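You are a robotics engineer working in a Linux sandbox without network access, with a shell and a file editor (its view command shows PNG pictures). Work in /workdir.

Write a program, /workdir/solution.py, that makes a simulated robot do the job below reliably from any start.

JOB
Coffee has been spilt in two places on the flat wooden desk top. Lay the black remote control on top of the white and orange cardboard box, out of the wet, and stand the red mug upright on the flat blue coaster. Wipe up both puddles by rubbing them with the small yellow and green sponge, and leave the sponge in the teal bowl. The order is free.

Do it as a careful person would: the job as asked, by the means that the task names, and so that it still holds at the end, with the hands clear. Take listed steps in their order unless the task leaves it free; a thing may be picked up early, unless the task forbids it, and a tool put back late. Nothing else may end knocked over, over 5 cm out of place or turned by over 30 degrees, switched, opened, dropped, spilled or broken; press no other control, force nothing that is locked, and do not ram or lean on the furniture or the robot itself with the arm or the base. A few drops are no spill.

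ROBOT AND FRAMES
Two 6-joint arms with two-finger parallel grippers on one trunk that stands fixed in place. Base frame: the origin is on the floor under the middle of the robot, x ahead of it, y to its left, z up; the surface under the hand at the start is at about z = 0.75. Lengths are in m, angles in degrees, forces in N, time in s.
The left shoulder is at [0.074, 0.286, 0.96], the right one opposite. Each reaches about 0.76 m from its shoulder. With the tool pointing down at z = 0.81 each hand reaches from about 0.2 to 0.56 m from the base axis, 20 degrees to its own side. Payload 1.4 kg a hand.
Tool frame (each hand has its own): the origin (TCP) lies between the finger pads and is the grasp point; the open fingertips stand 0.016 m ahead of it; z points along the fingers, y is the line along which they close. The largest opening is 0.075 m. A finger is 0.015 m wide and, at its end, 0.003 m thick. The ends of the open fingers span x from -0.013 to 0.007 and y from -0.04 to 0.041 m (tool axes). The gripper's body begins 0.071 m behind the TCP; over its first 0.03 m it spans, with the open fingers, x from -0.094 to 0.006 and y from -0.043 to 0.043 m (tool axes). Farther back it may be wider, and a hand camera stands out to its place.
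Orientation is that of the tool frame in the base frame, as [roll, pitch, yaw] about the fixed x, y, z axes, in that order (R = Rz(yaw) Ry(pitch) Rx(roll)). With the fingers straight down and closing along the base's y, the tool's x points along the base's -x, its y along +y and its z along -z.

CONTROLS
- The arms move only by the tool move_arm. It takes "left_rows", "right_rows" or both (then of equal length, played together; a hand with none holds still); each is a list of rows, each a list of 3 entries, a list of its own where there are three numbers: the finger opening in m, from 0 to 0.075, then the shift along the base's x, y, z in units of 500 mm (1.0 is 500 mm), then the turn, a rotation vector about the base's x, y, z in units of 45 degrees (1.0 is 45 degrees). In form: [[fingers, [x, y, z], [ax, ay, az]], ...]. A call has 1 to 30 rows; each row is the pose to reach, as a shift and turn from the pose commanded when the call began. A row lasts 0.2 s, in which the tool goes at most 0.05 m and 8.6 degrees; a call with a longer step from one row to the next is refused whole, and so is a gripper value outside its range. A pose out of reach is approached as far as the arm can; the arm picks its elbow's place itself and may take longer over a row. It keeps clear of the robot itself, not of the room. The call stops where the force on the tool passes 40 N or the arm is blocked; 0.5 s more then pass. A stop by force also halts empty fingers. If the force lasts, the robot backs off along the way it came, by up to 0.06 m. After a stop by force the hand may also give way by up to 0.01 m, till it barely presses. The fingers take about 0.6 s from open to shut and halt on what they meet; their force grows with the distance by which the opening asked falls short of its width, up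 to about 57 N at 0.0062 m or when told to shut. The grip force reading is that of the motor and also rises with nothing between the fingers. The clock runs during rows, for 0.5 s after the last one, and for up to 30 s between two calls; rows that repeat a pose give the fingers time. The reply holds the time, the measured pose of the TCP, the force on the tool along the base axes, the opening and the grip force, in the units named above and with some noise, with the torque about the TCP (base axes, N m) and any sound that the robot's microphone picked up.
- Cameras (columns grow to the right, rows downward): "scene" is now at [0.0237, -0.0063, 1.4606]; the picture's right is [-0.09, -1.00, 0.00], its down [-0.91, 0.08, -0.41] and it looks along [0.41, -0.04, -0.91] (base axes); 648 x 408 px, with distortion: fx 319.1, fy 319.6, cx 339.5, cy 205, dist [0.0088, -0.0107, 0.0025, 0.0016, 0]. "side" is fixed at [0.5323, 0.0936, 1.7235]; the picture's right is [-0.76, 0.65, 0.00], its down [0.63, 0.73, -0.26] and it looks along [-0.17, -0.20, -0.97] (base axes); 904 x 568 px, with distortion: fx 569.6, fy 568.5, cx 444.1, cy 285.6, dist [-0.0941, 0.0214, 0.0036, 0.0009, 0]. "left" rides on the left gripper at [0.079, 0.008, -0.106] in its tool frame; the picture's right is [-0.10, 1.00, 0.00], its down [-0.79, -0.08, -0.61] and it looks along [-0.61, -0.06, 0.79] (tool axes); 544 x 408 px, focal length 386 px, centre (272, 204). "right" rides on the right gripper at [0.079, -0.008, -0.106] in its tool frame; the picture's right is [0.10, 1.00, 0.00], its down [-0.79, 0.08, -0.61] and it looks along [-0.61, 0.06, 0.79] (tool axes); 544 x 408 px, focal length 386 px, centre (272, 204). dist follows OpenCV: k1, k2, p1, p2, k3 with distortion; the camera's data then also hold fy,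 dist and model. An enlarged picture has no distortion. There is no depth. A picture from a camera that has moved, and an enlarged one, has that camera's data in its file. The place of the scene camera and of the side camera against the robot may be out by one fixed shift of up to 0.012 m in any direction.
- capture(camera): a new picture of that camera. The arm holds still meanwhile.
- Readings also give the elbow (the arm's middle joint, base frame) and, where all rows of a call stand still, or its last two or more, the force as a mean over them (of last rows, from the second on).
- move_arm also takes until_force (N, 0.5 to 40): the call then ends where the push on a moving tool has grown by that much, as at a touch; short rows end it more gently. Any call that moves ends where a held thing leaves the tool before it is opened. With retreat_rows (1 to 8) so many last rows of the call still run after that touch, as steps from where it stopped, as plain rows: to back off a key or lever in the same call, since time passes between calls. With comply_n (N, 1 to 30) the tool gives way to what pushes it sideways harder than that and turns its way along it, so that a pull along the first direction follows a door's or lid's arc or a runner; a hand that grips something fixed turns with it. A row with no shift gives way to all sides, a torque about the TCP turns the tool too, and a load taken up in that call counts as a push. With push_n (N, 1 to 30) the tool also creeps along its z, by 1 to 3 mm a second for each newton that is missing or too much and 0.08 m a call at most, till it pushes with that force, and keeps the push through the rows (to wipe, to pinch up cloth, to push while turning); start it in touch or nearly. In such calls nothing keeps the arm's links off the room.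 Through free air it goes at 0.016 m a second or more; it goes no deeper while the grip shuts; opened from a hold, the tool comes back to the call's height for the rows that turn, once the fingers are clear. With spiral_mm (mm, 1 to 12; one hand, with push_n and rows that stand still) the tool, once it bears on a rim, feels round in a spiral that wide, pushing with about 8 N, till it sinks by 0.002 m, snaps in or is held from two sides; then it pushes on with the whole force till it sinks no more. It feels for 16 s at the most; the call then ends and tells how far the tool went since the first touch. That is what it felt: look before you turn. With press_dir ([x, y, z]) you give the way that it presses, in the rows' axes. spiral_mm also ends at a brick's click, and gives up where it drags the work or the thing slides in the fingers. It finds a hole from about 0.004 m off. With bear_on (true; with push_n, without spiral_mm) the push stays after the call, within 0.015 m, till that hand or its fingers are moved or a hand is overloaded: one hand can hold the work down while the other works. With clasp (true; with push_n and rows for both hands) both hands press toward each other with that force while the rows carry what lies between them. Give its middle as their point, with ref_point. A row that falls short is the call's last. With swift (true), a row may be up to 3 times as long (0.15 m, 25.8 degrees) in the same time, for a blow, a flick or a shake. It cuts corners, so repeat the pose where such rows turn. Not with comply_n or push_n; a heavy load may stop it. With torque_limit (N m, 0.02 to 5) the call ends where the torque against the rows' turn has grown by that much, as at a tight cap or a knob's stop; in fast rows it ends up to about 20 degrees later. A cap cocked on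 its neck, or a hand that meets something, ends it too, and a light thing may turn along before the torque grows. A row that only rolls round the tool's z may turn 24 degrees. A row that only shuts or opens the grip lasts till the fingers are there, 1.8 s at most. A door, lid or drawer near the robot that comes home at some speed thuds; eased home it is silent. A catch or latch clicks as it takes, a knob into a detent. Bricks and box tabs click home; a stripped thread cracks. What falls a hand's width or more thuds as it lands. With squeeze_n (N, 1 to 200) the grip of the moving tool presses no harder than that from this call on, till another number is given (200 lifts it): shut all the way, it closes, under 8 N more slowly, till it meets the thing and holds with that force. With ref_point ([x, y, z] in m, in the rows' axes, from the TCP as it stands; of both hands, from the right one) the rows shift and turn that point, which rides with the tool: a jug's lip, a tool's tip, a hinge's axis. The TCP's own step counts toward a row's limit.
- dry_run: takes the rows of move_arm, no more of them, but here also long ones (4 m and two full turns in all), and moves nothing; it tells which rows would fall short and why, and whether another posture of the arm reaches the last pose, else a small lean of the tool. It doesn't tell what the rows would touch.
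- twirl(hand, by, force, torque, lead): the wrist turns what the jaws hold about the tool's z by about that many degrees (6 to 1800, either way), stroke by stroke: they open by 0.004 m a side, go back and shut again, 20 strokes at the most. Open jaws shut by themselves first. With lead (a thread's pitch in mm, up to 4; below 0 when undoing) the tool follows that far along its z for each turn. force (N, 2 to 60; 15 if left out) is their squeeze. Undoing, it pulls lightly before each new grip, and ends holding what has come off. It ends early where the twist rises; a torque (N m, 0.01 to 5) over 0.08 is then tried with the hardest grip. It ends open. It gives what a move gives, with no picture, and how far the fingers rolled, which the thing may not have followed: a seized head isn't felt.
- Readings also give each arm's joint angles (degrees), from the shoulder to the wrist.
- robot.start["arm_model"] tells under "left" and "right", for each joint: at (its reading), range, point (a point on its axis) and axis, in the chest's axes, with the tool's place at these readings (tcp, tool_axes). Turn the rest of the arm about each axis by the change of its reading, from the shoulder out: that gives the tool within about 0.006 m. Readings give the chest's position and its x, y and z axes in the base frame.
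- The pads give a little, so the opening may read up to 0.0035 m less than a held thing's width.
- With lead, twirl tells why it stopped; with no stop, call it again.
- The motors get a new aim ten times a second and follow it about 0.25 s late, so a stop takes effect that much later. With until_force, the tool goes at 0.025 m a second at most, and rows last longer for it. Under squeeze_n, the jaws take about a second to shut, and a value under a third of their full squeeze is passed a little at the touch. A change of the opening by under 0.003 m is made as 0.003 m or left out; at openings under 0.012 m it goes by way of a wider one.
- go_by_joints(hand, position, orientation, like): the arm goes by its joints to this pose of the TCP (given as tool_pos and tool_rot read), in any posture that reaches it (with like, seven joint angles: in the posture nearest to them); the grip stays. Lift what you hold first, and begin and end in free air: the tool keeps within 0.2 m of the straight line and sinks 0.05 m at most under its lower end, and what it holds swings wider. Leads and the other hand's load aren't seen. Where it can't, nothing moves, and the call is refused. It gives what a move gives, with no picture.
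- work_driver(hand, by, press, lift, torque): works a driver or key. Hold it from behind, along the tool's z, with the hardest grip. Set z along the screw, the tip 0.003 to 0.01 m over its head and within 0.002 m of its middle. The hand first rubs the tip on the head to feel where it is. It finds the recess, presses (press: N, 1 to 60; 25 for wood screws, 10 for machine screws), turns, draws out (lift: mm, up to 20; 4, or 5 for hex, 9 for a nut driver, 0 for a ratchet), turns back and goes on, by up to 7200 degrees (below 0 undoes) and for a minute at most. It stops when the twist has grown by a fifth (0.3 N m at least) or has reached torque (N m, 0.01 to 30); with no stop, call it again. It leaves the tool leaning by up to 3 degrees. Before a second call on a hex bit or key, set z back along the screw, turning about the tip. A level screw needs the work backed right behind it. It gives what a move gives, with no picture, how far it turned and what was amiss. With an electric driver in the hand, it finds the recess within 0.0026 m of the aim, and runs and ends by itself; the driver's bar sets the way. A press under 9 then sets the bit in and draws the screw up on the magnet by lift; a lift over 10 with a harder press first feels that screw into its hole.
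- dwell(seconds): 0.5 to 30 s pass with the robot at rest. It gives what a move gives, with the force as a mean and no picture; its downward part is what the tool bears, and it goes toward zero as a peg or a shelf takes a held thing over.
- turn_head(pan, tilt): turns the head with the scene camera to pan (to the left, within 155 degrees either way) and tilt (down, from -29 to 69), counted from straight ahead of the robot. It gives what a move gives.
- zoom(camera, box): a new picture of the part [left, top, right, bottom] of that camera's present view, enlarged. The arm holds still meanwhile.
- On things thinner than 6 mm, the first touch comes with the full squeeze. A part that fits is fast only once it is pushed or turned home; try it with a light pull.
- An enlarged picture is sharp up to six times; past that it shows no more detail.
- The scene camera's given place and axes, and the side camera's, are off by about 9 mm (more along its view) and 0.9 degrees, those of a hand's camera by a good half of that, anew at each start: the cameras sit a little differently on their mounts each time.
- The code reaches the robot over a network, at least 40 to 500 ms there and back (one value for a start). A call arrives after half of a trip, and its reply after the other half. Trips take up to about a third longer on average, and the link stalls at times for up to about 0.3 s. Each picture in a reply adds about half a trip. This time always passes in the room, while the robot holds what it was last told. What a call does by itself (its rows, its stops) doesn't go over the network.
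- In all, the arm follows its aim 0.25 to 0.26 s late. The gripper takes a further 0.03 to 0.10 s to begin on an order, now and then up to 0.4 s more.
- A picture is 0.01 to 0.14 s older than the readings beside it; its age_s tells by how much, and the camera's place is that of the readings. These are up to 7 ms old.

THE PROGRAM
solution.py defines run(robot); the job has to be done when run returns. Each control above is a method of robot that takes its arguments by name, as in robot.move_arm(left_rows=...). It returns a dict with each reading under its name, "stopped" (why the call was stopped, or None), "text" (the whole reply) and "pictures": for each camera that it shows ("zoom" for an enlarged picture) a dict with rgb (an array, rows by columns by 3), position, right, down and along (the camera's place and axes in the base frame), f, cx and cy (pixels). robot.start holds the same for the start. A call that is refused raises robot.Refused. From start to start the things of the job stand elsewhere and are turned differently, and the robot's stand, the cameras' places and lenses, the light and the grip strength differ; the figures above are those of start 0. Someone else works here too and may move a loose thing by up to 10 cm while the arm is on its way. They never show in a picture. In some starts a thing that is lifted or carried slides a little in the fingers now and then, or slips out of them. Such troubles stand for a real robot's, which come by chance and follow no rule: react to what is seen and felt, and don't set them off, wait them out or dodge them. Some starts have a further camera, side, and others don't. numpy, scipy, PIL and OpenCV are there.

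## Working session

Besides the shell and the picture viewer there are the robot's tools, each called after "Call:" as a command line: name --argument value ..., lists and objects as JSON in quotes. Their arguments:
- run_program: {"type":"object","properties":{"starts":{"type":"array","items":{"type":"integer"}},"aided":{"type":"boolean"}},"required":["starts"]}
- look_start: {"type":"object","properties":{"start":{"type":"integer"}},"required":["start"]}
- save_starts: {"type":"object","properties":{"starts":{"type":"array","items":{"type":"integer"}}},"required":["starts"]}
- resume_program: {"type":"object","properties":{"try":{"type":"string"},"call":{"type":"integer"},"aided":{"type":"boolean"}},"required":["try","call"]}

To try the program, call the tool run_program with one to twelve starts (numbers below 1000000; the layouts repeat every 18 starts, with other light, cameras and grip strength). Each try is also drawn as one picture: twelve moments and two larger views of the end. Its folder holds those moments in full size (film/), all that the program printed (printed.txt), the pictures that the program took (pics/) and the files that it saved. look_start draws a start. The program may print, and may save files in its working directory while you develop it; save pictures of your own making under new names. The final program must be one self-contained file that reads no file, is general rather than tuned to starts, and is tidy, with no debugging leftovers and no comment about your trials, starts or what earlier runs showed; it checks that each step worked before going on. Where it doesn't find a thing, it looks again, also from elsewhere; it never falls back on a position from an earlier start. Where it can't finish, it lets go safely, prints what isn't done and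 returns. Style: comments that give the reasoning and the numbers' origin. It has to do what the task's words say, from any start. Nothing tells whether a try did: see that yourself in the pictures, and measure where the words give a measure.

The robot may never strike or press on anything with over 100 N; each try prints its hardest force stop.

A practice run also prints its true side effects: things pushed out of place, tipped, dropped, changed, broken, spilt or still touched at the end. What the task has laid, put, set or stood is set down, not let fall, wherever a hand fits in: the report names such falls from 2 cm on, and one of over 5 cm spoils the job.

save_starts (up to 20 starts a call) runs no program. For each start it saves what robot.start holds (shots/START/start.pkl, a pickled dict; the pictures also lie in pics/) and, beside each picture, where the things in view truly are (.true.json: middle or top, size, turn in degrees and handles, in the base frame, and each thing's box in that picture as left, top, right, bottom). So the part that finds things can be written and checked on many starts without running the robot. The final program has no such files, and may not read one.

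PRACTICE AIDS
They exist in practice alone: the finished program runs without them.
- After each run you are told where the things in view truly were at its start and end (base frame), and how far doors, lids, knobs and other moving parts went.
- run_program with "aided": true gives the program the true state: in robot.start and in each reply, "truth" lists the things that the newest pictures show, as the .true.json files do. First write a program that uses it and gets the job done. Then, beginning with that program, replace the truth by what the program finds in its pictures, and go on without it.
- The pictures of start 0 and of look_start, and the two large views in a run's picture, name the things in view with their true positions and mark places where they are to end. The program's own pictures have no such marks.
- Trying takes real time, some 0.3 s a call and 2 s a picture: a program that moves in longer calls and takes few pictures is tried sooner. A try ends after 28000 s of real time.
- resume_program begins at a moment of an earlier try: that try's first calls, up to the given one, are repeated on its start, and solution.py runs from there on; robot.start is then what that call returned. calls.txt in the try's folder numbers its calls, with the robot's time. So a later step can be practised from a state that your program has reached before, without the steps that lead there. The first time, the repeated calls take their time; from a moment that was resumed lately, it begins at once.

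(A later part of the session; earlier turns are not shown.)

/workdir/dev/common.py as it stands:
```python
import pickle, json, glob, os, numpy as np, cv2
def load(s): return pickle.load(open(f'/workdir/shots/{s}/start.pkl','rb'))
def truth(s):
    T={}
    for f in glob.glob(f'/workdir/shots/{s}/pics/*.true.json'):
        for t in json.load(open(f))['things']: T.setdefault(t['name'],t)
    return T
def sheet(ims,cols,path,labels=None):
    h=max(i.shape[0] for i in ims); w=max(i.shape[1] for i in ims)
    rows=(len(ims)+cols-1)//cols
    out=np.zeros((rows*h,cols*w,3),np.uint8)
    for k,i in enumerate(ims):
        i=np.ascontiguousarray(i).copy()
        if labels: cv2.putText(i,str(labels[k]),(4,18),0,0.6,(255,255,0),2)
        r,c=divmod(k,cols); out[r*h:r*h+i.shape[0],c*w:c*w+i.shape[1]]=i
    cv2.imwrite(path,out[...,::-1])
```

View /workdir/dev/a.png

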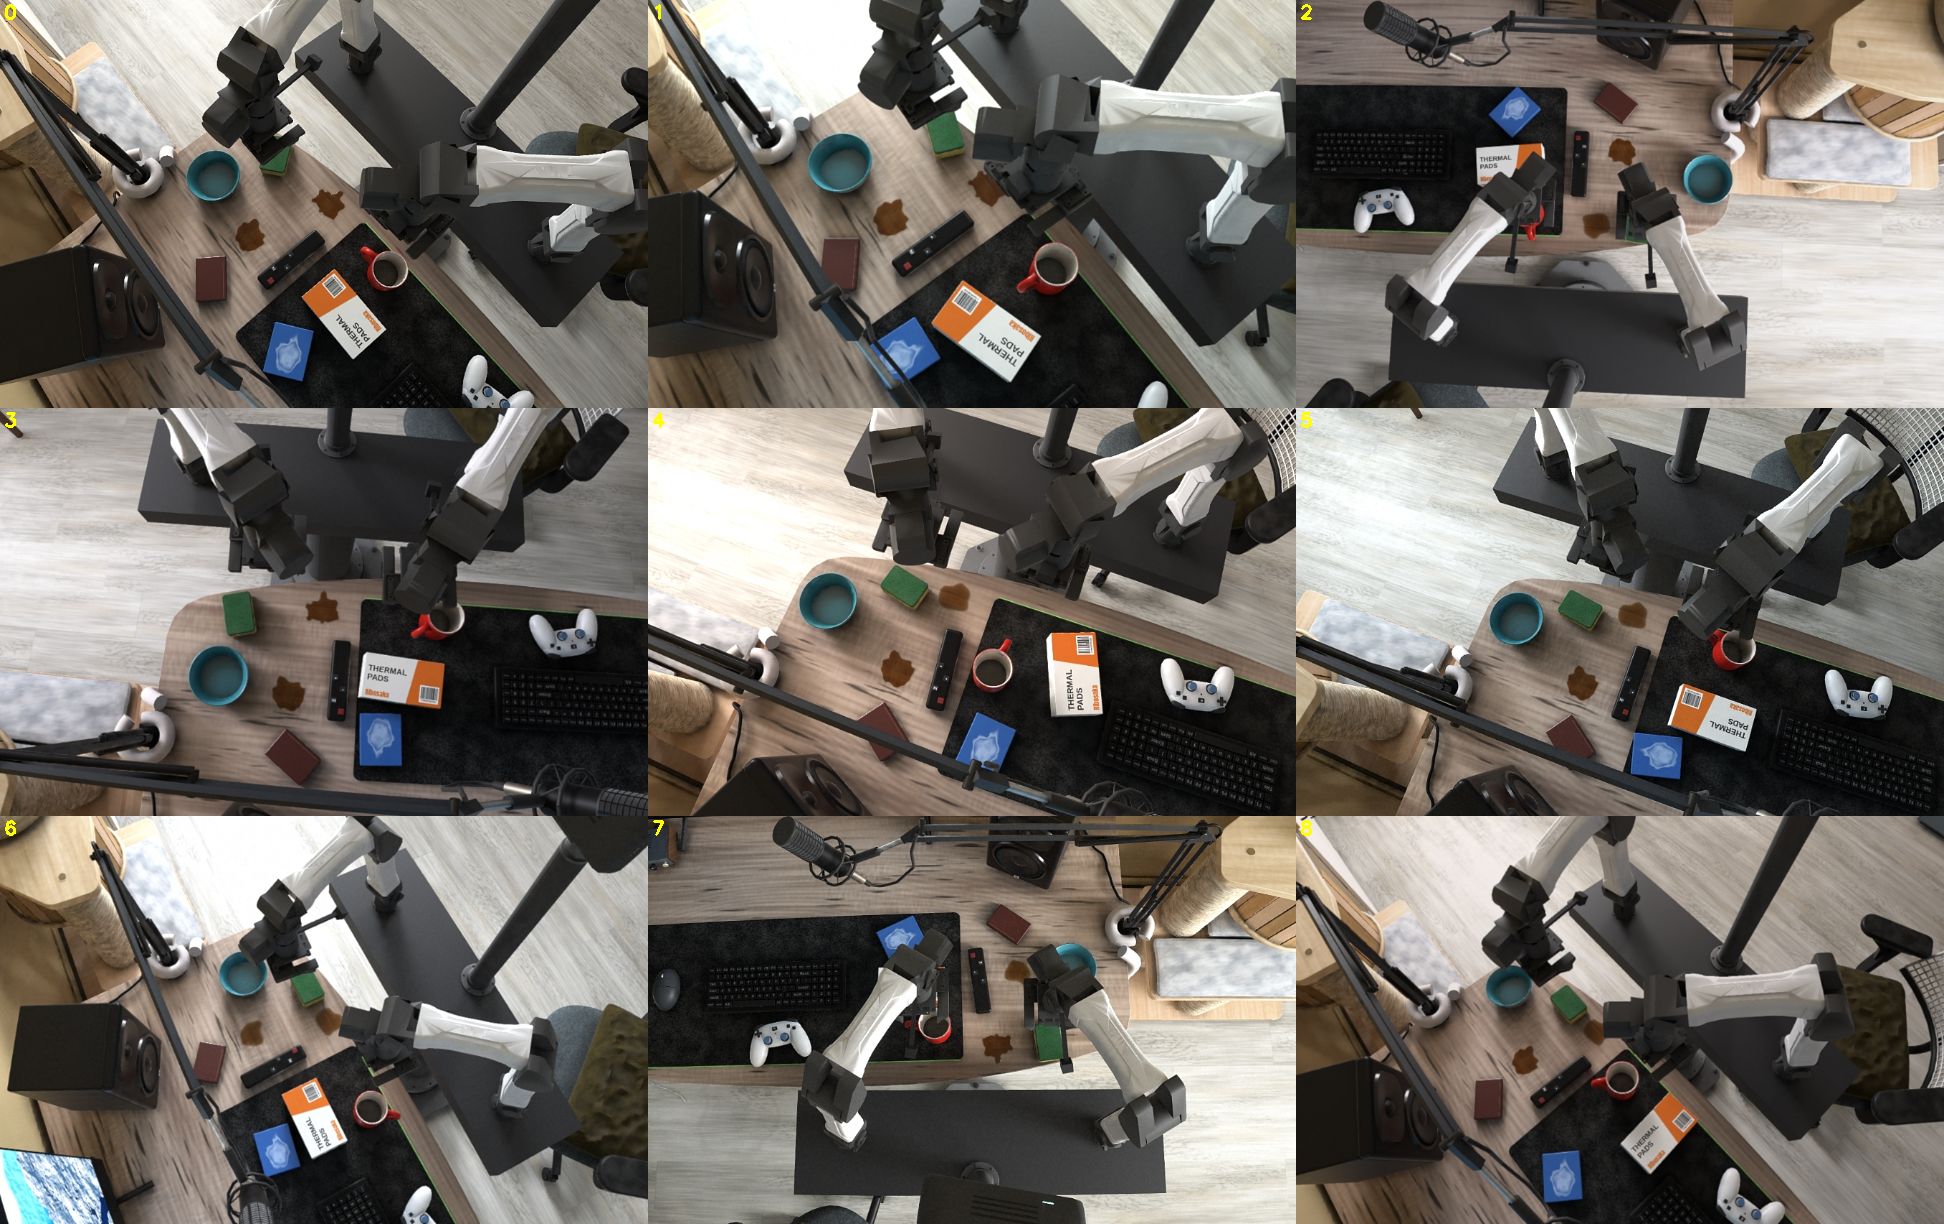

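View /workdir/dev/b.png

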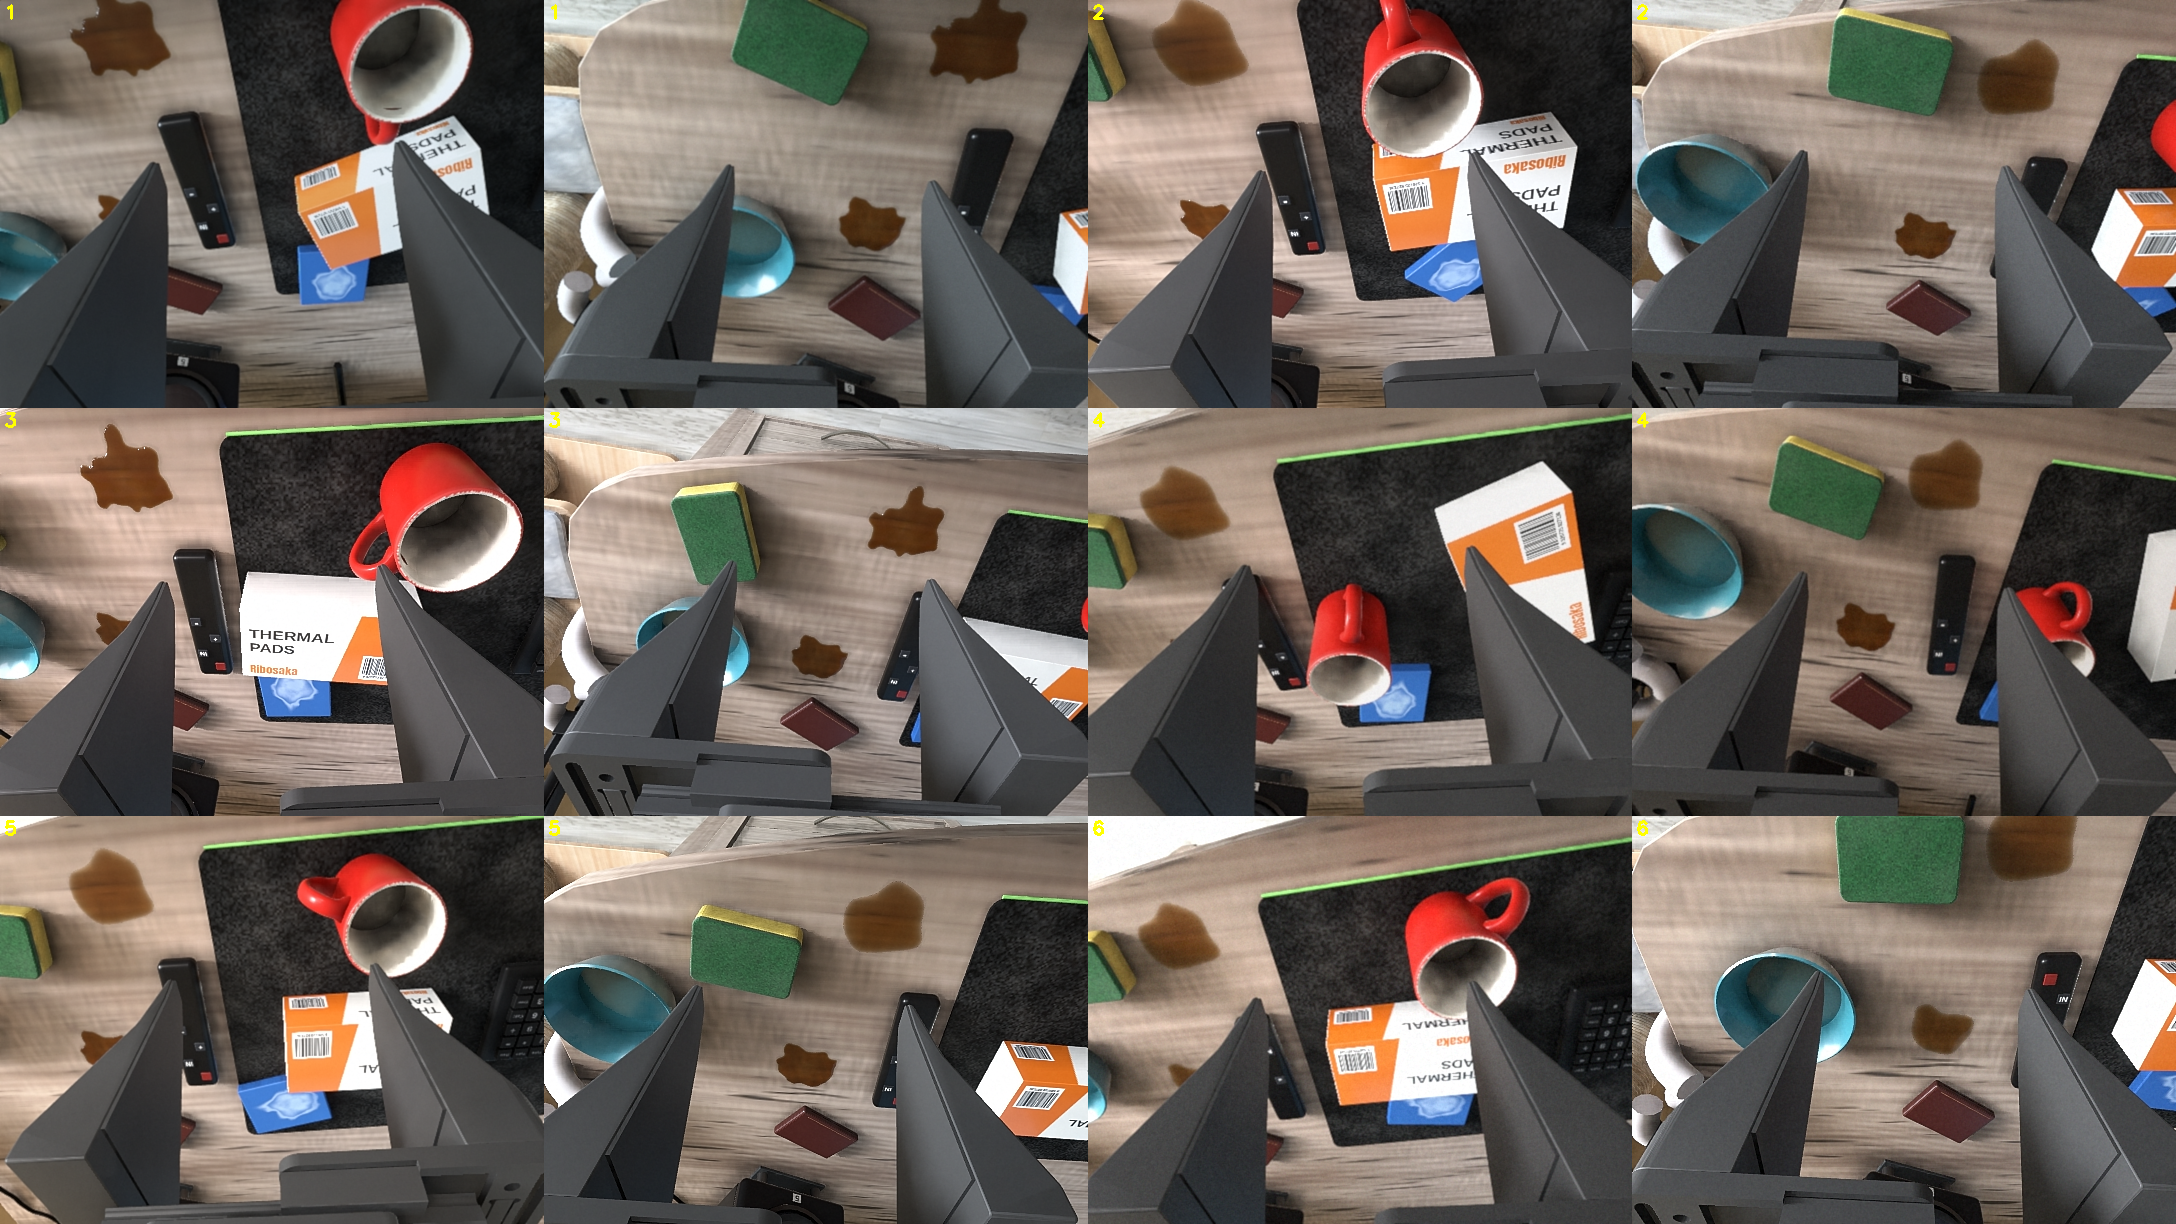

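```bash
cd /workdir; cat > dev/kin.py <<'E'
import numpy as np
from scipy.spatial.transform import Rotation as Rot
def unit(v): v=np.asarray(v,float); return v/np.linalg.norm(v)
def tool_rot(heading,tilt=0.0):
    """fingers down, leaning forward by tilt toward heading (deg)"""
    return Rot.from_euler('z',heading,degrees=True).as_matrix()@Rot.from_euler('y',-tilt,degrees=True).as_matrix()@np.diag([-1.,1,-1])
class Kin:
    def __init__(s,start,side):
        m=start['arm_model'][side]; c=np.array(start['chest position'])
        idx=[0,1,3,4,5,6]
        s.at=np.array(m['at'])[idx]; s.range=np.array(m['range'])[idx]
        s.pt=np.array(m['point'])[idx]+c; s.ax=np.array([unit(a) for a in np.array(m['axis'])[idx]])
        s.tcp=np.array(m['tcp'])+c; s.R=Rot.from_matrix(np.array(m['tool_axes']).T).as_matrix()
        s.l1=np.linalg.norm(s.pt[2]-s.pt[1]); s.l2=np.linalg.norm(s.pt[3]-s.pt[2])
        W=s.pt[4]+s.ax[4]*((s.pt[5]-s.pt[4])@s.ax[4])
        s.l3=np.linalg.norm(W-s.pt[3]); s.w=s.R.T@(W-s.tcp); s.l0=np.linalg.norm((s.pt[1]-s.pt[0])[:2])
        s.sign=None
    def fk(s,q):
        R=np.eye(3); t=np.zeros(3); pts=[]
        for k in range(6):
            pts.append(R@s.pt[k]+t)
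            r=Rot.from_rotvec(s.ax[k]*np.radians(q[k]-s.at[k])).as_matrix()
            t=t+R@(s.pt[k]-r@s.pt[k]); R=R@r
        return R@s.tcp+t,R@s.R,np.array(pts)
    def ik(s,p,R,q0=None):
        from scipy.optimize import least_squares
        def res(q):
            a,B,_=s.fk(q); return np.r_[(a-p)*1000,Rot.from_matrix(B@R.T).as_rotvec()*200]
        r=least_squares(res,s.at if q0 is None else q0,bounds=(s.range[:,0],s.range[:,1]))
        return r.x,np.linalg.norm(r.fun)
E
python3 - <<'E'
import sys; sys.path.insert(0,'dev')
from common import *; from kin import *
np.set_printoptions(precision=3,suppress=True,linewidth=150)
for s in (0,3):
  for side in ('left','right'):
    k=Kin(load(s),side); print(k.l0,k.l1,k.l2,k.l3,k.w)
k=Kin(load(0),'left')
for p in [(0.70,0.21,0.84),(0.70,0.21,0.92),(0.65,0.08,0.84),(0.57,0.18,0.84),(0.35,0.28,0.83),(0.31,0.2,0.83),(0.31,0.2,0.93),(0.47,0.17,0.83)]:
    h=np.degrees(np.arctan2(p[1]-.3,p[0]-.06))
    for tilt in (0,20,30,40,45,50,60):
        q,e=k.ik(np.array(p),tool_rot(h,tilt))
        if e<1: print(p,tilt,q, k.fk(q)[2][3])
E
```

```text
0.020017242567346768 0.2640163252528146 0.25221413521053887 0.07392686097198471 [-0.044 -0.    -0.166]
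0.019984243793548965 0.26399157183516303 0.2522578640994172 0.07401887134246322 [-0.044  0.    -0.166]
0.020035218990567587 0.26398020759140245 0.2522327100120046 0.07401296862196813 [-0.044 -0.    -0.166]
0.020000999975001262 0.26402681681980705 0.2522480723414949 0.07406206151449346 [-0.044  0.    -0.166]
(0.7, 0.21, 0.84) 40 [ 8.013 74.308 24.742 40.943 89.999  0.004] [0.58  0.227 1.052]
(0.7, 0.21, 0.84) 45 [ 8.014 64.167 47.399 23.426 89.999  0.004] [0.563 0.229 1.041]
(0.7, 0.21, 0.84) 50 [ 8.014 59.395 59.65  10.948 90.     0.004] [0.546 0.232 1.028]
(0.7, 0.21, 0.84) 60 [  8.014  54.715  76.041 -10.764  90.001   0.003] [0.516 0.236 0.998]
(0.7, 0.21, 0.92) 45 [ 8.014 65.801 25.929 43.262 89.999  0.004] [0.563 0.229 1.121]
(0.7, 0.21, 0.92) 50 [ 8.014 55.778 48.108 26.107 90.     0.004] [0.546 0.232 1.108]
(0.7, 0.21, 0.92) 60 [ 8.014 47.676 69.786  2.53  90.001  0.003] [0.516 0.236 1.078]
(0.65, 0.08, 0.84) 40 [20.458 64.223 44.7   31.07  89.999  0.004] [0.537 0.122 1.052]
(0.65, 0.08, 0.84) 45 [20.459 58.542 58.279 18.172 90.     0.004] [0.52  0.128 1.041]
(0.65, 0.08, 0.84) 50 [20.459 54.915 68.257  6.82  90.     0.004] [0.504 0.134 1.028]
(0.65, 0.08, 0.84) 60 [ 20.459  51.243  82.821 -14.071  90.001   0.003] [0.476 0.145 0.998]
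(0.57, 0.18, 0.84) 20 [13.25  53.891 57.841 48.261 89.998  0.006] [0.53  0.189 1.081]
(0.57, 0.18, 0.84) 30 [13.25  43.846 78.539 27.608 89.999  0.006] [0.49  0.199 1.07 ]
(0.57, 0.18, 0.84) 40 [13.251 37.349 94.245  8.399 90.     0.005] [0.452 0.208 1.052]
(0.57, 0.18, 0.84) 45 [ 13.251  35.183 100.938  -1.129  90.      0.005] [0.435 0.212 1.041]
(0.57, 0.18, 0.84) 50 [ 13.251  33.739 106.976 -10.722  90.001   0.005] [0.418 0.216 1.028]
(0.57, 0.18, 0.84) 60 [ 13.251  33.15  117.139 -30.296  90.002   0.004] [0.389 0.222 0.998]
(0.35, 0.28, 0.83) 0 [  3.957  22.477 113.347  44.168  89.996   0.009] [0.394 0.277 1.07 ]
(0.35, 0.28, 0.83) 20 [  3.959   6.195 134.585  19.213  89.999   0.01 ] [0.309 0.283 1.071]
(0.35, 0.28, 0.83) 30 [  3.96   -0.612 144.972   5.632  90.002   0.01 ] [0.268 0.286 1.06 ]
(0.35, 0.28, 0.83) 40 [  3.962  -5.667 155.158  -9.498  90.004   0.01 ] [0.23  0.288 1.042]
(0.35, 0.28, 0.83) 45 [  3.963  -7.076 160.137 -18.068  90.006   0.01 ] [0.212 0.289 1.031]
(0.35, 0.28, 0.83) 50 [  3.964  -7.267 164.997 -27.738  90.007   0.01 ] [0.195 0.291 1.018]
(0.35, 0.28, 0.83) 60 [  3.966  -0.949 174.036 -53.094  90.01    0.009] [0.164 0.293 0.988]
(0.31, 0.2, 0.83) 0 [ 21.814  18.479 119.089  42.424  89.996   0.009] [0.351 0.184 1.07 ]
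(0.31, 0.2, 0.83) 20 [ 21.816   1.766 139.418  18.809  90.      0.011] [0.272 0.215 1.071]
(0.31, 0.2, 0.83) 30 [ 21.818  -5.493 149.495   5.99   90.002   0.011] [0.234 0.23  1.06 ]
(0.31, 0.2, 0.83) 40 [ 21.819 -11.194 159.482  -8.296  90.005   0.011] [0.198 0.245 1.042]
(0.31, 0.2, 0.83) 45 [ 21.821 -12.982 164.418 -16.444  90.007   0.011] [0.181 0.251 1.031]
(0.31, 0.2, 0.83) 50 [ 21.822 -13.52  169.288 -25.776  90.009   0.011] [0.165 0.258 1.018]
(0.31, 0.2, 0.93) 0 [ 21.814  10.035 105.137  64.821  89.996   0.009] [0.351 0.184 1.17 ]
(0.31, 0.2, 0.93) 20 [ 21.816  -8.425 123.744  44.674  90.      0.011] [0.272 0.215 1.171]
(0.31, 0.2, 0.93) 30 [ 21.818 -17.548 133.171  34.37   90.002   0.011] [0.234 0.23  1.16 ]
(0.31, 0.2, 0.93) 40 [ 21.819 -26.502 142.655  23.839  90.005   0.011] [0.198 0.245 1.142]
(0.31, 0.2, 0.93) 45 [ 21.821 -30.875 147.414  18.453  90.007   0.011] [0.181 0.251 1.131]
(0.31, 0.2, 0.93) 50 [ 21.822 -35.143 152.183  12.952  90.009   0.011] [0.165 0.258 1.118]
(0.31, 0.2, 0.93) 60 [ 21.824 -43.168 161.748   1.413  90.012   0.01 ] [0.137 0.269 1.088]
(0.47, 0.17, 0.83) 0 [17.602 51.818 64.105 64.07  89.996  0.006] [0.512 0.157 1.07 ]
(0.47, 0.17, 0.83) 20 [17.603 32.788 97.168 30.036 89.998  0.007] [0.431 0.182 1.071]
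(0.47, 0.17, 0.83) 30 [ 17.604  26.162 110.529  13.302  90.      0.007] [0.392 0.195 1.06 ]
(0.47, 0.17, 0.83) 40 [ 17.604  21.609 122.514  -4.131  90.001   0.007] [0.355 0.206 1.042]
(0.47, 0.17, 0.83) 45 [ 17.604  20.288 127.995 -13.291  90.002   0.006] [0.338 0.212 1.031]
(0.47, 0.17, 0.83) 50 [ 17.605  19.742 133.098 -22.847  90.002   0.006] [0.321 0.217 1.018]
(0.47, 0.17, 0.83) 60 [ 17.605  21.482 141.937 -43.426  90.004   0.005] [0.293 0.226 0.988]
```

```bash
cd /workdir; cat > solution.py <<'E'
import numpy as np, time, pickle
from scipy.spatial.transform import Rotation as Rot
def tool_rot(heading,tilt=0.0):
    return Rot.from_euler('z',heading,degrees=True).as_matrix()@Rot.from_euler('y',-tilt,degrees=True).as_matrix()@np.diag([-1.,1,-1])
def run(robot):
    st={'r':robot.start}; log=[]
    cmd={s:(np.array(robot.start[s+'_tool_pos']),Rot.from_euler('xyz',robot.start[s+'_tool_rot'],degrees=True).as_matrix()) for s in('left','right')}
    def go(side,p,R,w=0.075,step=0.03,**kw):
        p0,R0=cmd[side]; d=np.array(p)-p0; rv=Rot.from_matrix(R@R0.T).as_rotvec(degrees=True)
        n=max(1,int(np.ceil(max(np.linalg.norm(d)/step,np.linalg.norm(rv)/7))))
        rows=[[w,list(d*k/n/0.5),list(rv*k/n/45)] for k in range(1,n+1)]
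        t=time.time()
        r=robot.move_arm(**{side+'_rows':rows},**kw); cmd[side]=(np.array(p),R)
        Rm=Rot.from_euler('xyz',r[side+'_tool_rot'],degrees=True).as_matrix()
        print(side,np.round(p,3),'err',np.round((np.array(r[side+'_tool_pos'])-p)*1000,1),np.round(Rot.from_matrix(Rm@R.T).as_rotvec(degrees=True),1),'F',r[side+'_force'],r['stopped'],list(r['pictures']),'t',r['time'],round(time.time()-t,1))
        log.append(r); return r
    print([m for m in dir(robot) if not m.startswith('_')])
    r=go('left',[0.25,0.42,1.0],tool_rot(30)); print(r['text'])
    r=go('right',[0.22,-0.45,1.0],tool_rot(-30))
    r=robot.turn_head(pan=0,tilt=58); print(r['text'],list(r['pictures'])); log.append(r)
    r=robot.capture(camera='scene'); print(r['text'],list(r['pictures'])); log.append(r)
    r=robot.zoom(camera='scene',box=[200,100,480,280]); print(r['text'],{k:v for k,v in r['pictures']['zoom'].items() if k!='rgb'},r['pictures']['zoom']['rgb'].shape); log.append(r)
    r=robot.zoom(camera='scene',box=[250,150,350,250]); print(r['pictures']['zoom']['rgb'].shape); log.append(r)
    r=robot.turn_head(pan=10,tilt=30); log.append(robot.capture(camera='scene'))
    r=robot.turn_head(pan=0,tilt=58)
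    for p,h,t in [((0.33,0.15,0.98),0,0),((0.40,0.15,0.95),0,0),((0.45,0.15,0.92),0,0),((0.45,0.15,0.92),-20,20),((0.45,0.15,0.92),-20,40),((0.55,0.15,0.92),-20,40),((0.62,0.15,0.90),-20,45),((0.45,0.15,0.95),-20,20),((0.25,0.42,1.0),30,0)]:
        go('left',p,tool_rot(h,t)); log.append(robot.capture(camera='left'))
    for p,h,t in [((0.33,-0.25,0.95),0,0),((0.35,-0.25,0.88),0,0),((0.35,-0.25,0.88),45,0),((0.35,-0.25,0.88),-45,0),((0.45,-0.1,0.88),0,0),((0.5,-0.15,0.85),20,0),((0.35,-0.1,0.85),0,0)]:
        go('right',p,tool_rot(h,t)); log.append(robot.capture(camera='right'))
    print(robot.dry_run(right_rows=[[0.075,[0.6,0,0],[0,0,0]]])['text'])
    pickle.dump(log,open('log.pkl','wb'))
E
```

```text
(no output)
```

Call:
run_program --starts '[0]' --aided true

```text
start 0: the program ran to its end; ended at 41 s after 42 calls; force stops 0; side effects: sponge was laid on the spill, not wiped over it; picture: runs/002_start0/film.png
truly, at the start (base frame, m): remote control middle [0.49, -0.05, 0.76], turned -90.0 degrees; thermal box middle [0.48, 0.12, 0.783], turned -90.0 degrees; mug middle [0.349, 0.097, 0.8], turned -83.0 degrees; printed coaster middle [0.625, 0.105, 0.76], turned 37.0 degrees; sponge middle [0.354, -0.278, 0.766]; food bowl middle [0.508, -0.328, 0.771], turned -167.0 degrees; remote control dimmer key middle [0.485, -0.059, 0.771], slid to -0.0 (shut 0.0, open 0.002); remote control brighter key middle [0.51, -0.041, 0.771], slid to -0.0 (shut 0.0, open 0.002); remote control input key middle [0.535, -0.059, 0.771], slid to -0.0 (shut 0.0, open 0.002); remote control power key middle [0.558, -0.041, 0.771], slid to -0.0 (shut 0.0, open 0.002); lower boom arm middle [0.65, -0.456, 1.029], turned to -0.0 degrees (shut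 -25.0, open 20.0); black keyboard mute key middle [0.45, 0.322, 0.774], slid to -0.0 (shut 0.0, open 0.004); leather wallet middle [0.663, -0.137, 0.757]; black keyboard number pad enter key middle [0.469, 0.322, 0.774], slid to -0.0 (shut 0.0, open 0.004); black keyboard number pad dot key middle [0.45, 0.341, 0.774], slid to -0.0 (shut 0.0, open 0.004); upper boom arm middle [0.648, -0.168, 1.251], turned to -0.0 degrees (shut -20.0, open 45.0)
truly, at the end (base frame, m): remote control middle [0.49, -0.05, 0.76], turned -90.0 degrees; thermal box middle [0.48, 0.12, 0.783], turned -90.0 degrees; mug middle [0.349, 0.097, 0.8], turned -83.0 degrees; printed coaster middle [0.625, 0.105, 0.76], turned 37.0 degrees; sponge middle [0.354, -0.278, 0.766]; food bowl middle [0.508, -0.328, 0.771], turned -167.0 degrees; remote control dimmer key middle [0.485, -0.059, 0.771], slid to -0.0 (shut 0.0, open 0.002); remote control brighter key middle [0.51, -0.041, 0.771], slid to -0.0 (shut 0.0, open 0.002); remote control input key middle [0.535, -0.059, 0.771], slid to -0.0 (shut 0.0, open 0.002); gamepad right stick middle [0.352, 0.448, 0.799], turned to 0.0 degrees (shut -20.0, open 20.0); remote control power key middle [0.558, -0.041, 0.771], slid to -0.0 (shut 0.0, open 0.002); gamepad left stick middle [0.343, 0.491, 0.799], turned to 0.0 degrees (shut -20.0, open 20.0); gamepad two key middle [0.375, 0.424, 0.79], slid to -0.0 (shut 0.0, open 0.002); gamepad one key middle [0.38, 0.439, 0.79], slid to -0.0 (shut 0.0, open 0.002); gamepad pause key middle [0.374, 0.475, 0.791], slid to -0.0 (shut 0.0, open 0.002); gamepad middle [0.341, 0.469, 0.773], turned -78.0 degrees
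truly, parts that move: remote control dimmer key slides from 0 (shut) to 2 (open) mm: -0 at the start, -0 to -0 on the way, -0 at the end; remote control brighter key slides from 0 (shut) to 2 (open) mm: -0 at the start, -0 to -0 on the way, -0 at the end; remote control input key slides from 0 (shut) to 2 (open) mm: -0 at the start, -0 to -0 on the way, -0 at the end; remote control power key slides from 0 (shut) to 2 (open) mm: -0 at the start, -0 to -0 on the way, -0 at the end; lower boom arm turns from -25 (shut) to 20 (open) degrees: -0 at the start, -0 to -0 on the way, -0 at the end; black keyboard mute key slides from 0 (shut) to 4 (open) mm: -0 at the start, -0 to -0 on the way, -0 at the end; black keyboard number pad enter key slides from 0 (shut) to 4 (open) mm: -0 at the start, -0 to -0 on the way, -0 at the end; black keyboard number pad dot key slides from 0 (shut) to 4 (open) mm: -0 at the start, -0 to -0 on the way, -0 at the end
9998]
right_tool_rot: [-179.7, 0.3, 149.8]
right_force: [-2.2, 2.4, -1.0]
right_moment: [-0.05, 0.0, -0.04]
right_width: 0.075
right_gripper_force: 0.0
right_joint angles: [-40.8, -2.7, 0.0, 102.6, 79.7, 90.3, -10.6]
right_elbow: [0.066, -0.3049, 1.224]
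chest position: [-0.0, 0.0, 0.9602]
chest axes: [[1.0, 0.0, 0.0], [0.0, 1.0, 0.0], [0.0, 0.0, 1.0]]
head pan, tilt: [0.0, 58.1] []
taken ['scene']
2.28 times; it has an f, cx and cy of its own {'position': array([0.0359, 0.    , 1.4708]), 'right': array([-4.e-04, -1.e+00,  0.e+00]), 'down': array([-8.487e-01,  3.000e-04, -5.290e-01]), 'along': array([ 5.290e-01, -2.000e-04, -8.487e-01]), 'f': 728.1, 'cx': 323.5, 'cy': 240.0, 'age_s': 0.118} (411, 648, 3)
(411, 648, 3)
left [0.33 0.15 0.98] err [-0.7  1.   1.9] [-0.2  0.  -0.2] F [-6.3, 4.4, -3.5] None [] t 12.6 7.4
left [0.4  0.15 0.95] err [-2.9 -0.9  2.8] [-0.2 -0.   0. ] F [-7.2, 1.7, -2.5] None [] t 13.9 3.2
left [0.45 0.15 0.92] err [-2.5 -0.6  3.5] [-0.3 -0.4 -0. ] F [-9.7, 2.0, -2.3] None [] t 15.0 3.1
left [0.45 0.15 0.92] err [ 1.2  0.6 -2.7] [0.2 0.5 0.7] F [7.0, -2.2, 1.2] None [] t 16.8 4.5
left [0.45 0.15 0.92] err [ 0.6  0.7 -1.4] [-0.1  0.5  0.2] F [1.7, 0.0, 1.3] None [] t 18.1 3.2
left [0.55 0.15 0.92] err [-1.7 -0.2  2.3] [ 0.1 -0.5  0.2] F [-9.0, 1.3, -2.7] None [] t 19.6 3.7
left [0.62 0.15 0.9 ] err [-3.6 -0.7  2.2] [ 0.1 -0.   0.2] F [-11.3, 2.8, -0.6] None [] t 21.0 3.5
left [0.45 0.15 0.95] err [ 1.3 -1.  -2.1] [-0.2  0.2 -0.3] F [3.6, -1.9, 0.3] None [] t 22.9 5.2
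left [0.25 0.42 1.  ] err [ 0.6 -1.8 -0.3] [-0.3 -0.3  0.3] F [-0.6, -1.4, -1.0] None [] t 26.0 8.2
right [ 0.33 -0.25  0.95] err [-3.4  0.1  0.3] [ 0.2  0.3 -0. ] F [-3.4, -1.3, -1.6] None [] t 28.3 6.0
right [ 0.35 -0.25  0.88] err [1.2 1.7 4.7] [ 0.3 -0.5 -0.2] F [1.1, 1.1, 0.7] None [] t 29.6 3.5
right [ 0.35 -0.25  0.88] err [ 1.1 -0.4 -0.9] [-0.1  0.5 -0.3] F [7.0, 1.0, 0.3] None [] t 31.8 5.2
right [ 0.35 -0.25  0.88] err [-0.2  0.7 -2.2] [-0.1  0.8  0.5] F [4.4, -0.2, -0.2] None [] t 35.1 6.6
right [ 0.45 -0.1   0.88] err [-0.6  0.4  4. ] [ 0.3 -0.2 -0.7] F [-10.8, -5.1, -2.3] None [] t 37.2 5.4
right [ 0.5  -0.15  0.85] err [0.3 2.5 3.7] [ 0.1 -0.3 -0.4] F [-14.3, -4.6, -1.8] None [] t 38.6 3.8
right [ 0.35 -0.1   0.85] err [-0.2  0.  -4.7] [-0.1  0.6  0.2] F [-0.3, -1.0, -1.4] None [] t 40.9 6.4
right hand would fall short: row 1 (row 1: joint 4 at its end (1 is at the shoulder); short by 0.155 m and 0.0 degrees; no clear posture reaches the last pose from here)
```

```bash
cd /workdir; ls runs/002_start0 runs/002_start0/*/ | head -90; head -5 runs/002_start0/printed.txt; head -12 runs/002_start0/calls.txt | cut -c1-200; ls
```

```text
runs/002_start0:
calls.txt
film
film.png
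log.pkl
pics
printed.txt
solution.py

runs/002_start0/film/:
00_0s.png
01_6s.png
02_7s.png
03_7s.png
04_9s.png
05_14s.png
06_20s.png
07_26s.png
08_32s.png
09_32s.png
10_37s.png
11_41s.png

runs/002_start0/pics/:
000_left.json
000_left.png
000_right.json
000_right.png
000_scene.json
000_scene.png
000_side.json
000_side.png
005_scene.json
005_scene.png
006_zoom.json
006_zoom.png
007_zoom.json
007_zoom.png
009_scene.json
009_scene.png
012_left.json
012_left.png
015_left.json
015_left.png
017_left.json
017_left.png
019_left.json
019_left.png
021_left.json
021_left.png
024_left.json
024_left.png
026_left.json
026_left.png
028_left.json
028_left.png
031_left.json
031_left.png
033_right.json
033_right.png
035_right.json
035_right.png
038_right.json
038_right.png
040_right.json
040_right.png
043_right.json
043_right.png
045_right.json
045_right.png
047_right.json
047_right.png
['Refused', 'start']
left [0.25 0.42 1.  ] err [-3.8 -1.7  0.9] [ 0.1  0.3 -0. ] F [-3.4, -1.9, -3.1] None [] t 3.1 8.5
time: 3.1
left_tool_pos: [0.2462, 0.4183, 1.0009]
left_tool_rot: [179.8, -0.2, -150.0]
1 3.1 s move_arm
2 5.5 s move_arm
3 6.7 s turn_head
4 6.8 s capture
5 6.9 s zoom
6 7.0 s zoom
7 8.5 s turn_head
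8 8.6 s capture
9 10.0 s turn_head
10 12.6 s move_arm
11 12.7 s capture
12 13.9 s move_arm
dev
pics
runs
shots
solution.py
start0
```

View /workdir/runs/002_start0/film.png

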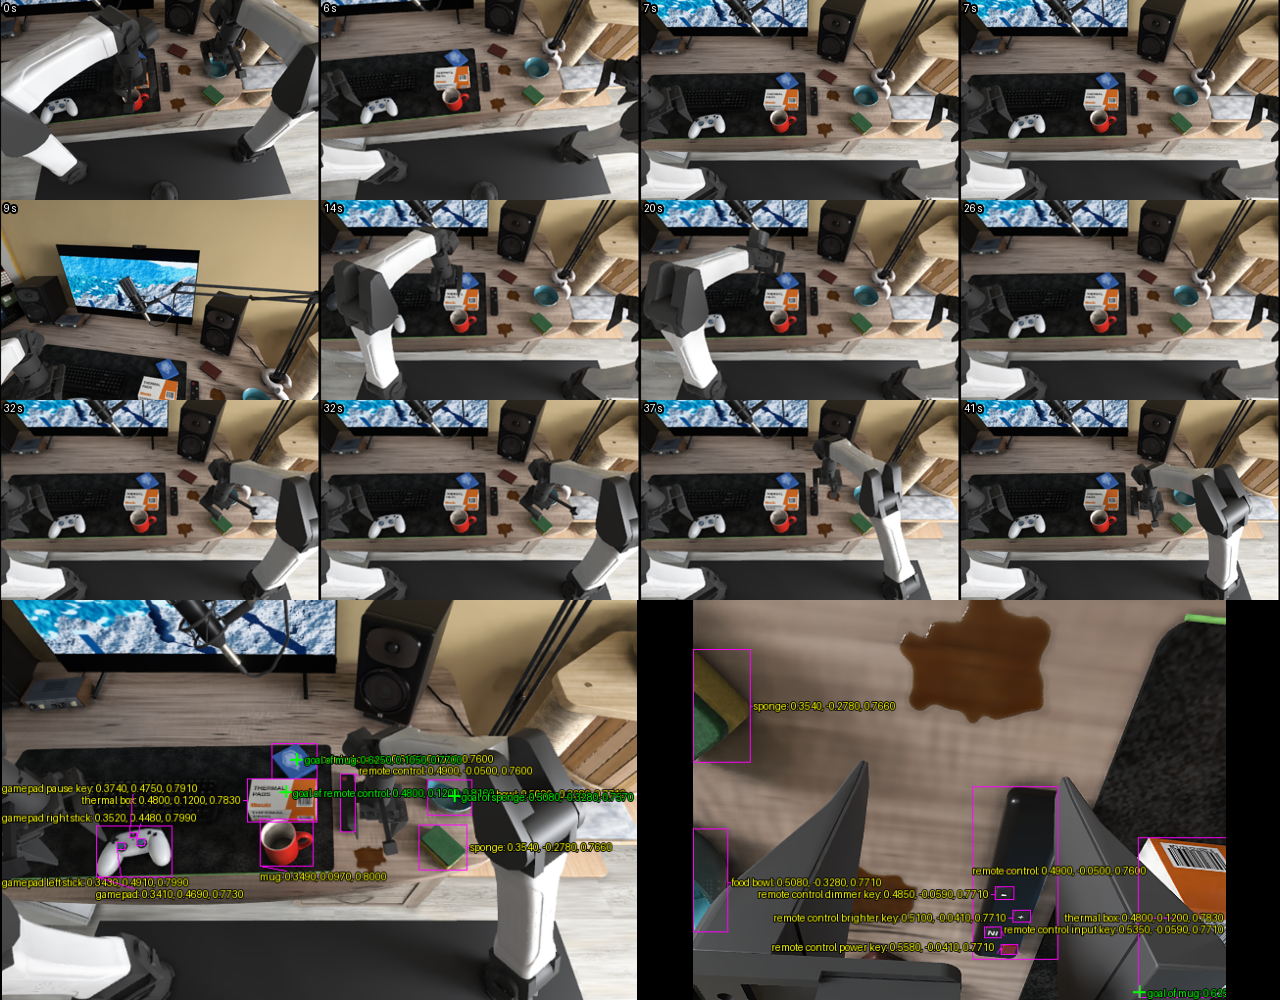

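```bash
cd /workdir; python3 - <<'E'
import sys; sys.path.insert(0,'dev')
from common import *
log=pickle.load(open('runs/002_start0/log.pkl','rb'))
P=[p for r in log for k,p in r['pictures'].items()]
sheet([P[i]['rgb'] for i in (0,1,2,3)],2,'dev/a.png')
sheet([P[i]['rgb'] for i in (4,5,6,7,8,9,10,13,14,15,17,18)],4,'dev/b.png')
print([k for k in log[4]])
E
```

```text
['stopped', 'text', '2.28 times; it has an f, cx and cy of its own', 'truth', 'pictures']
```

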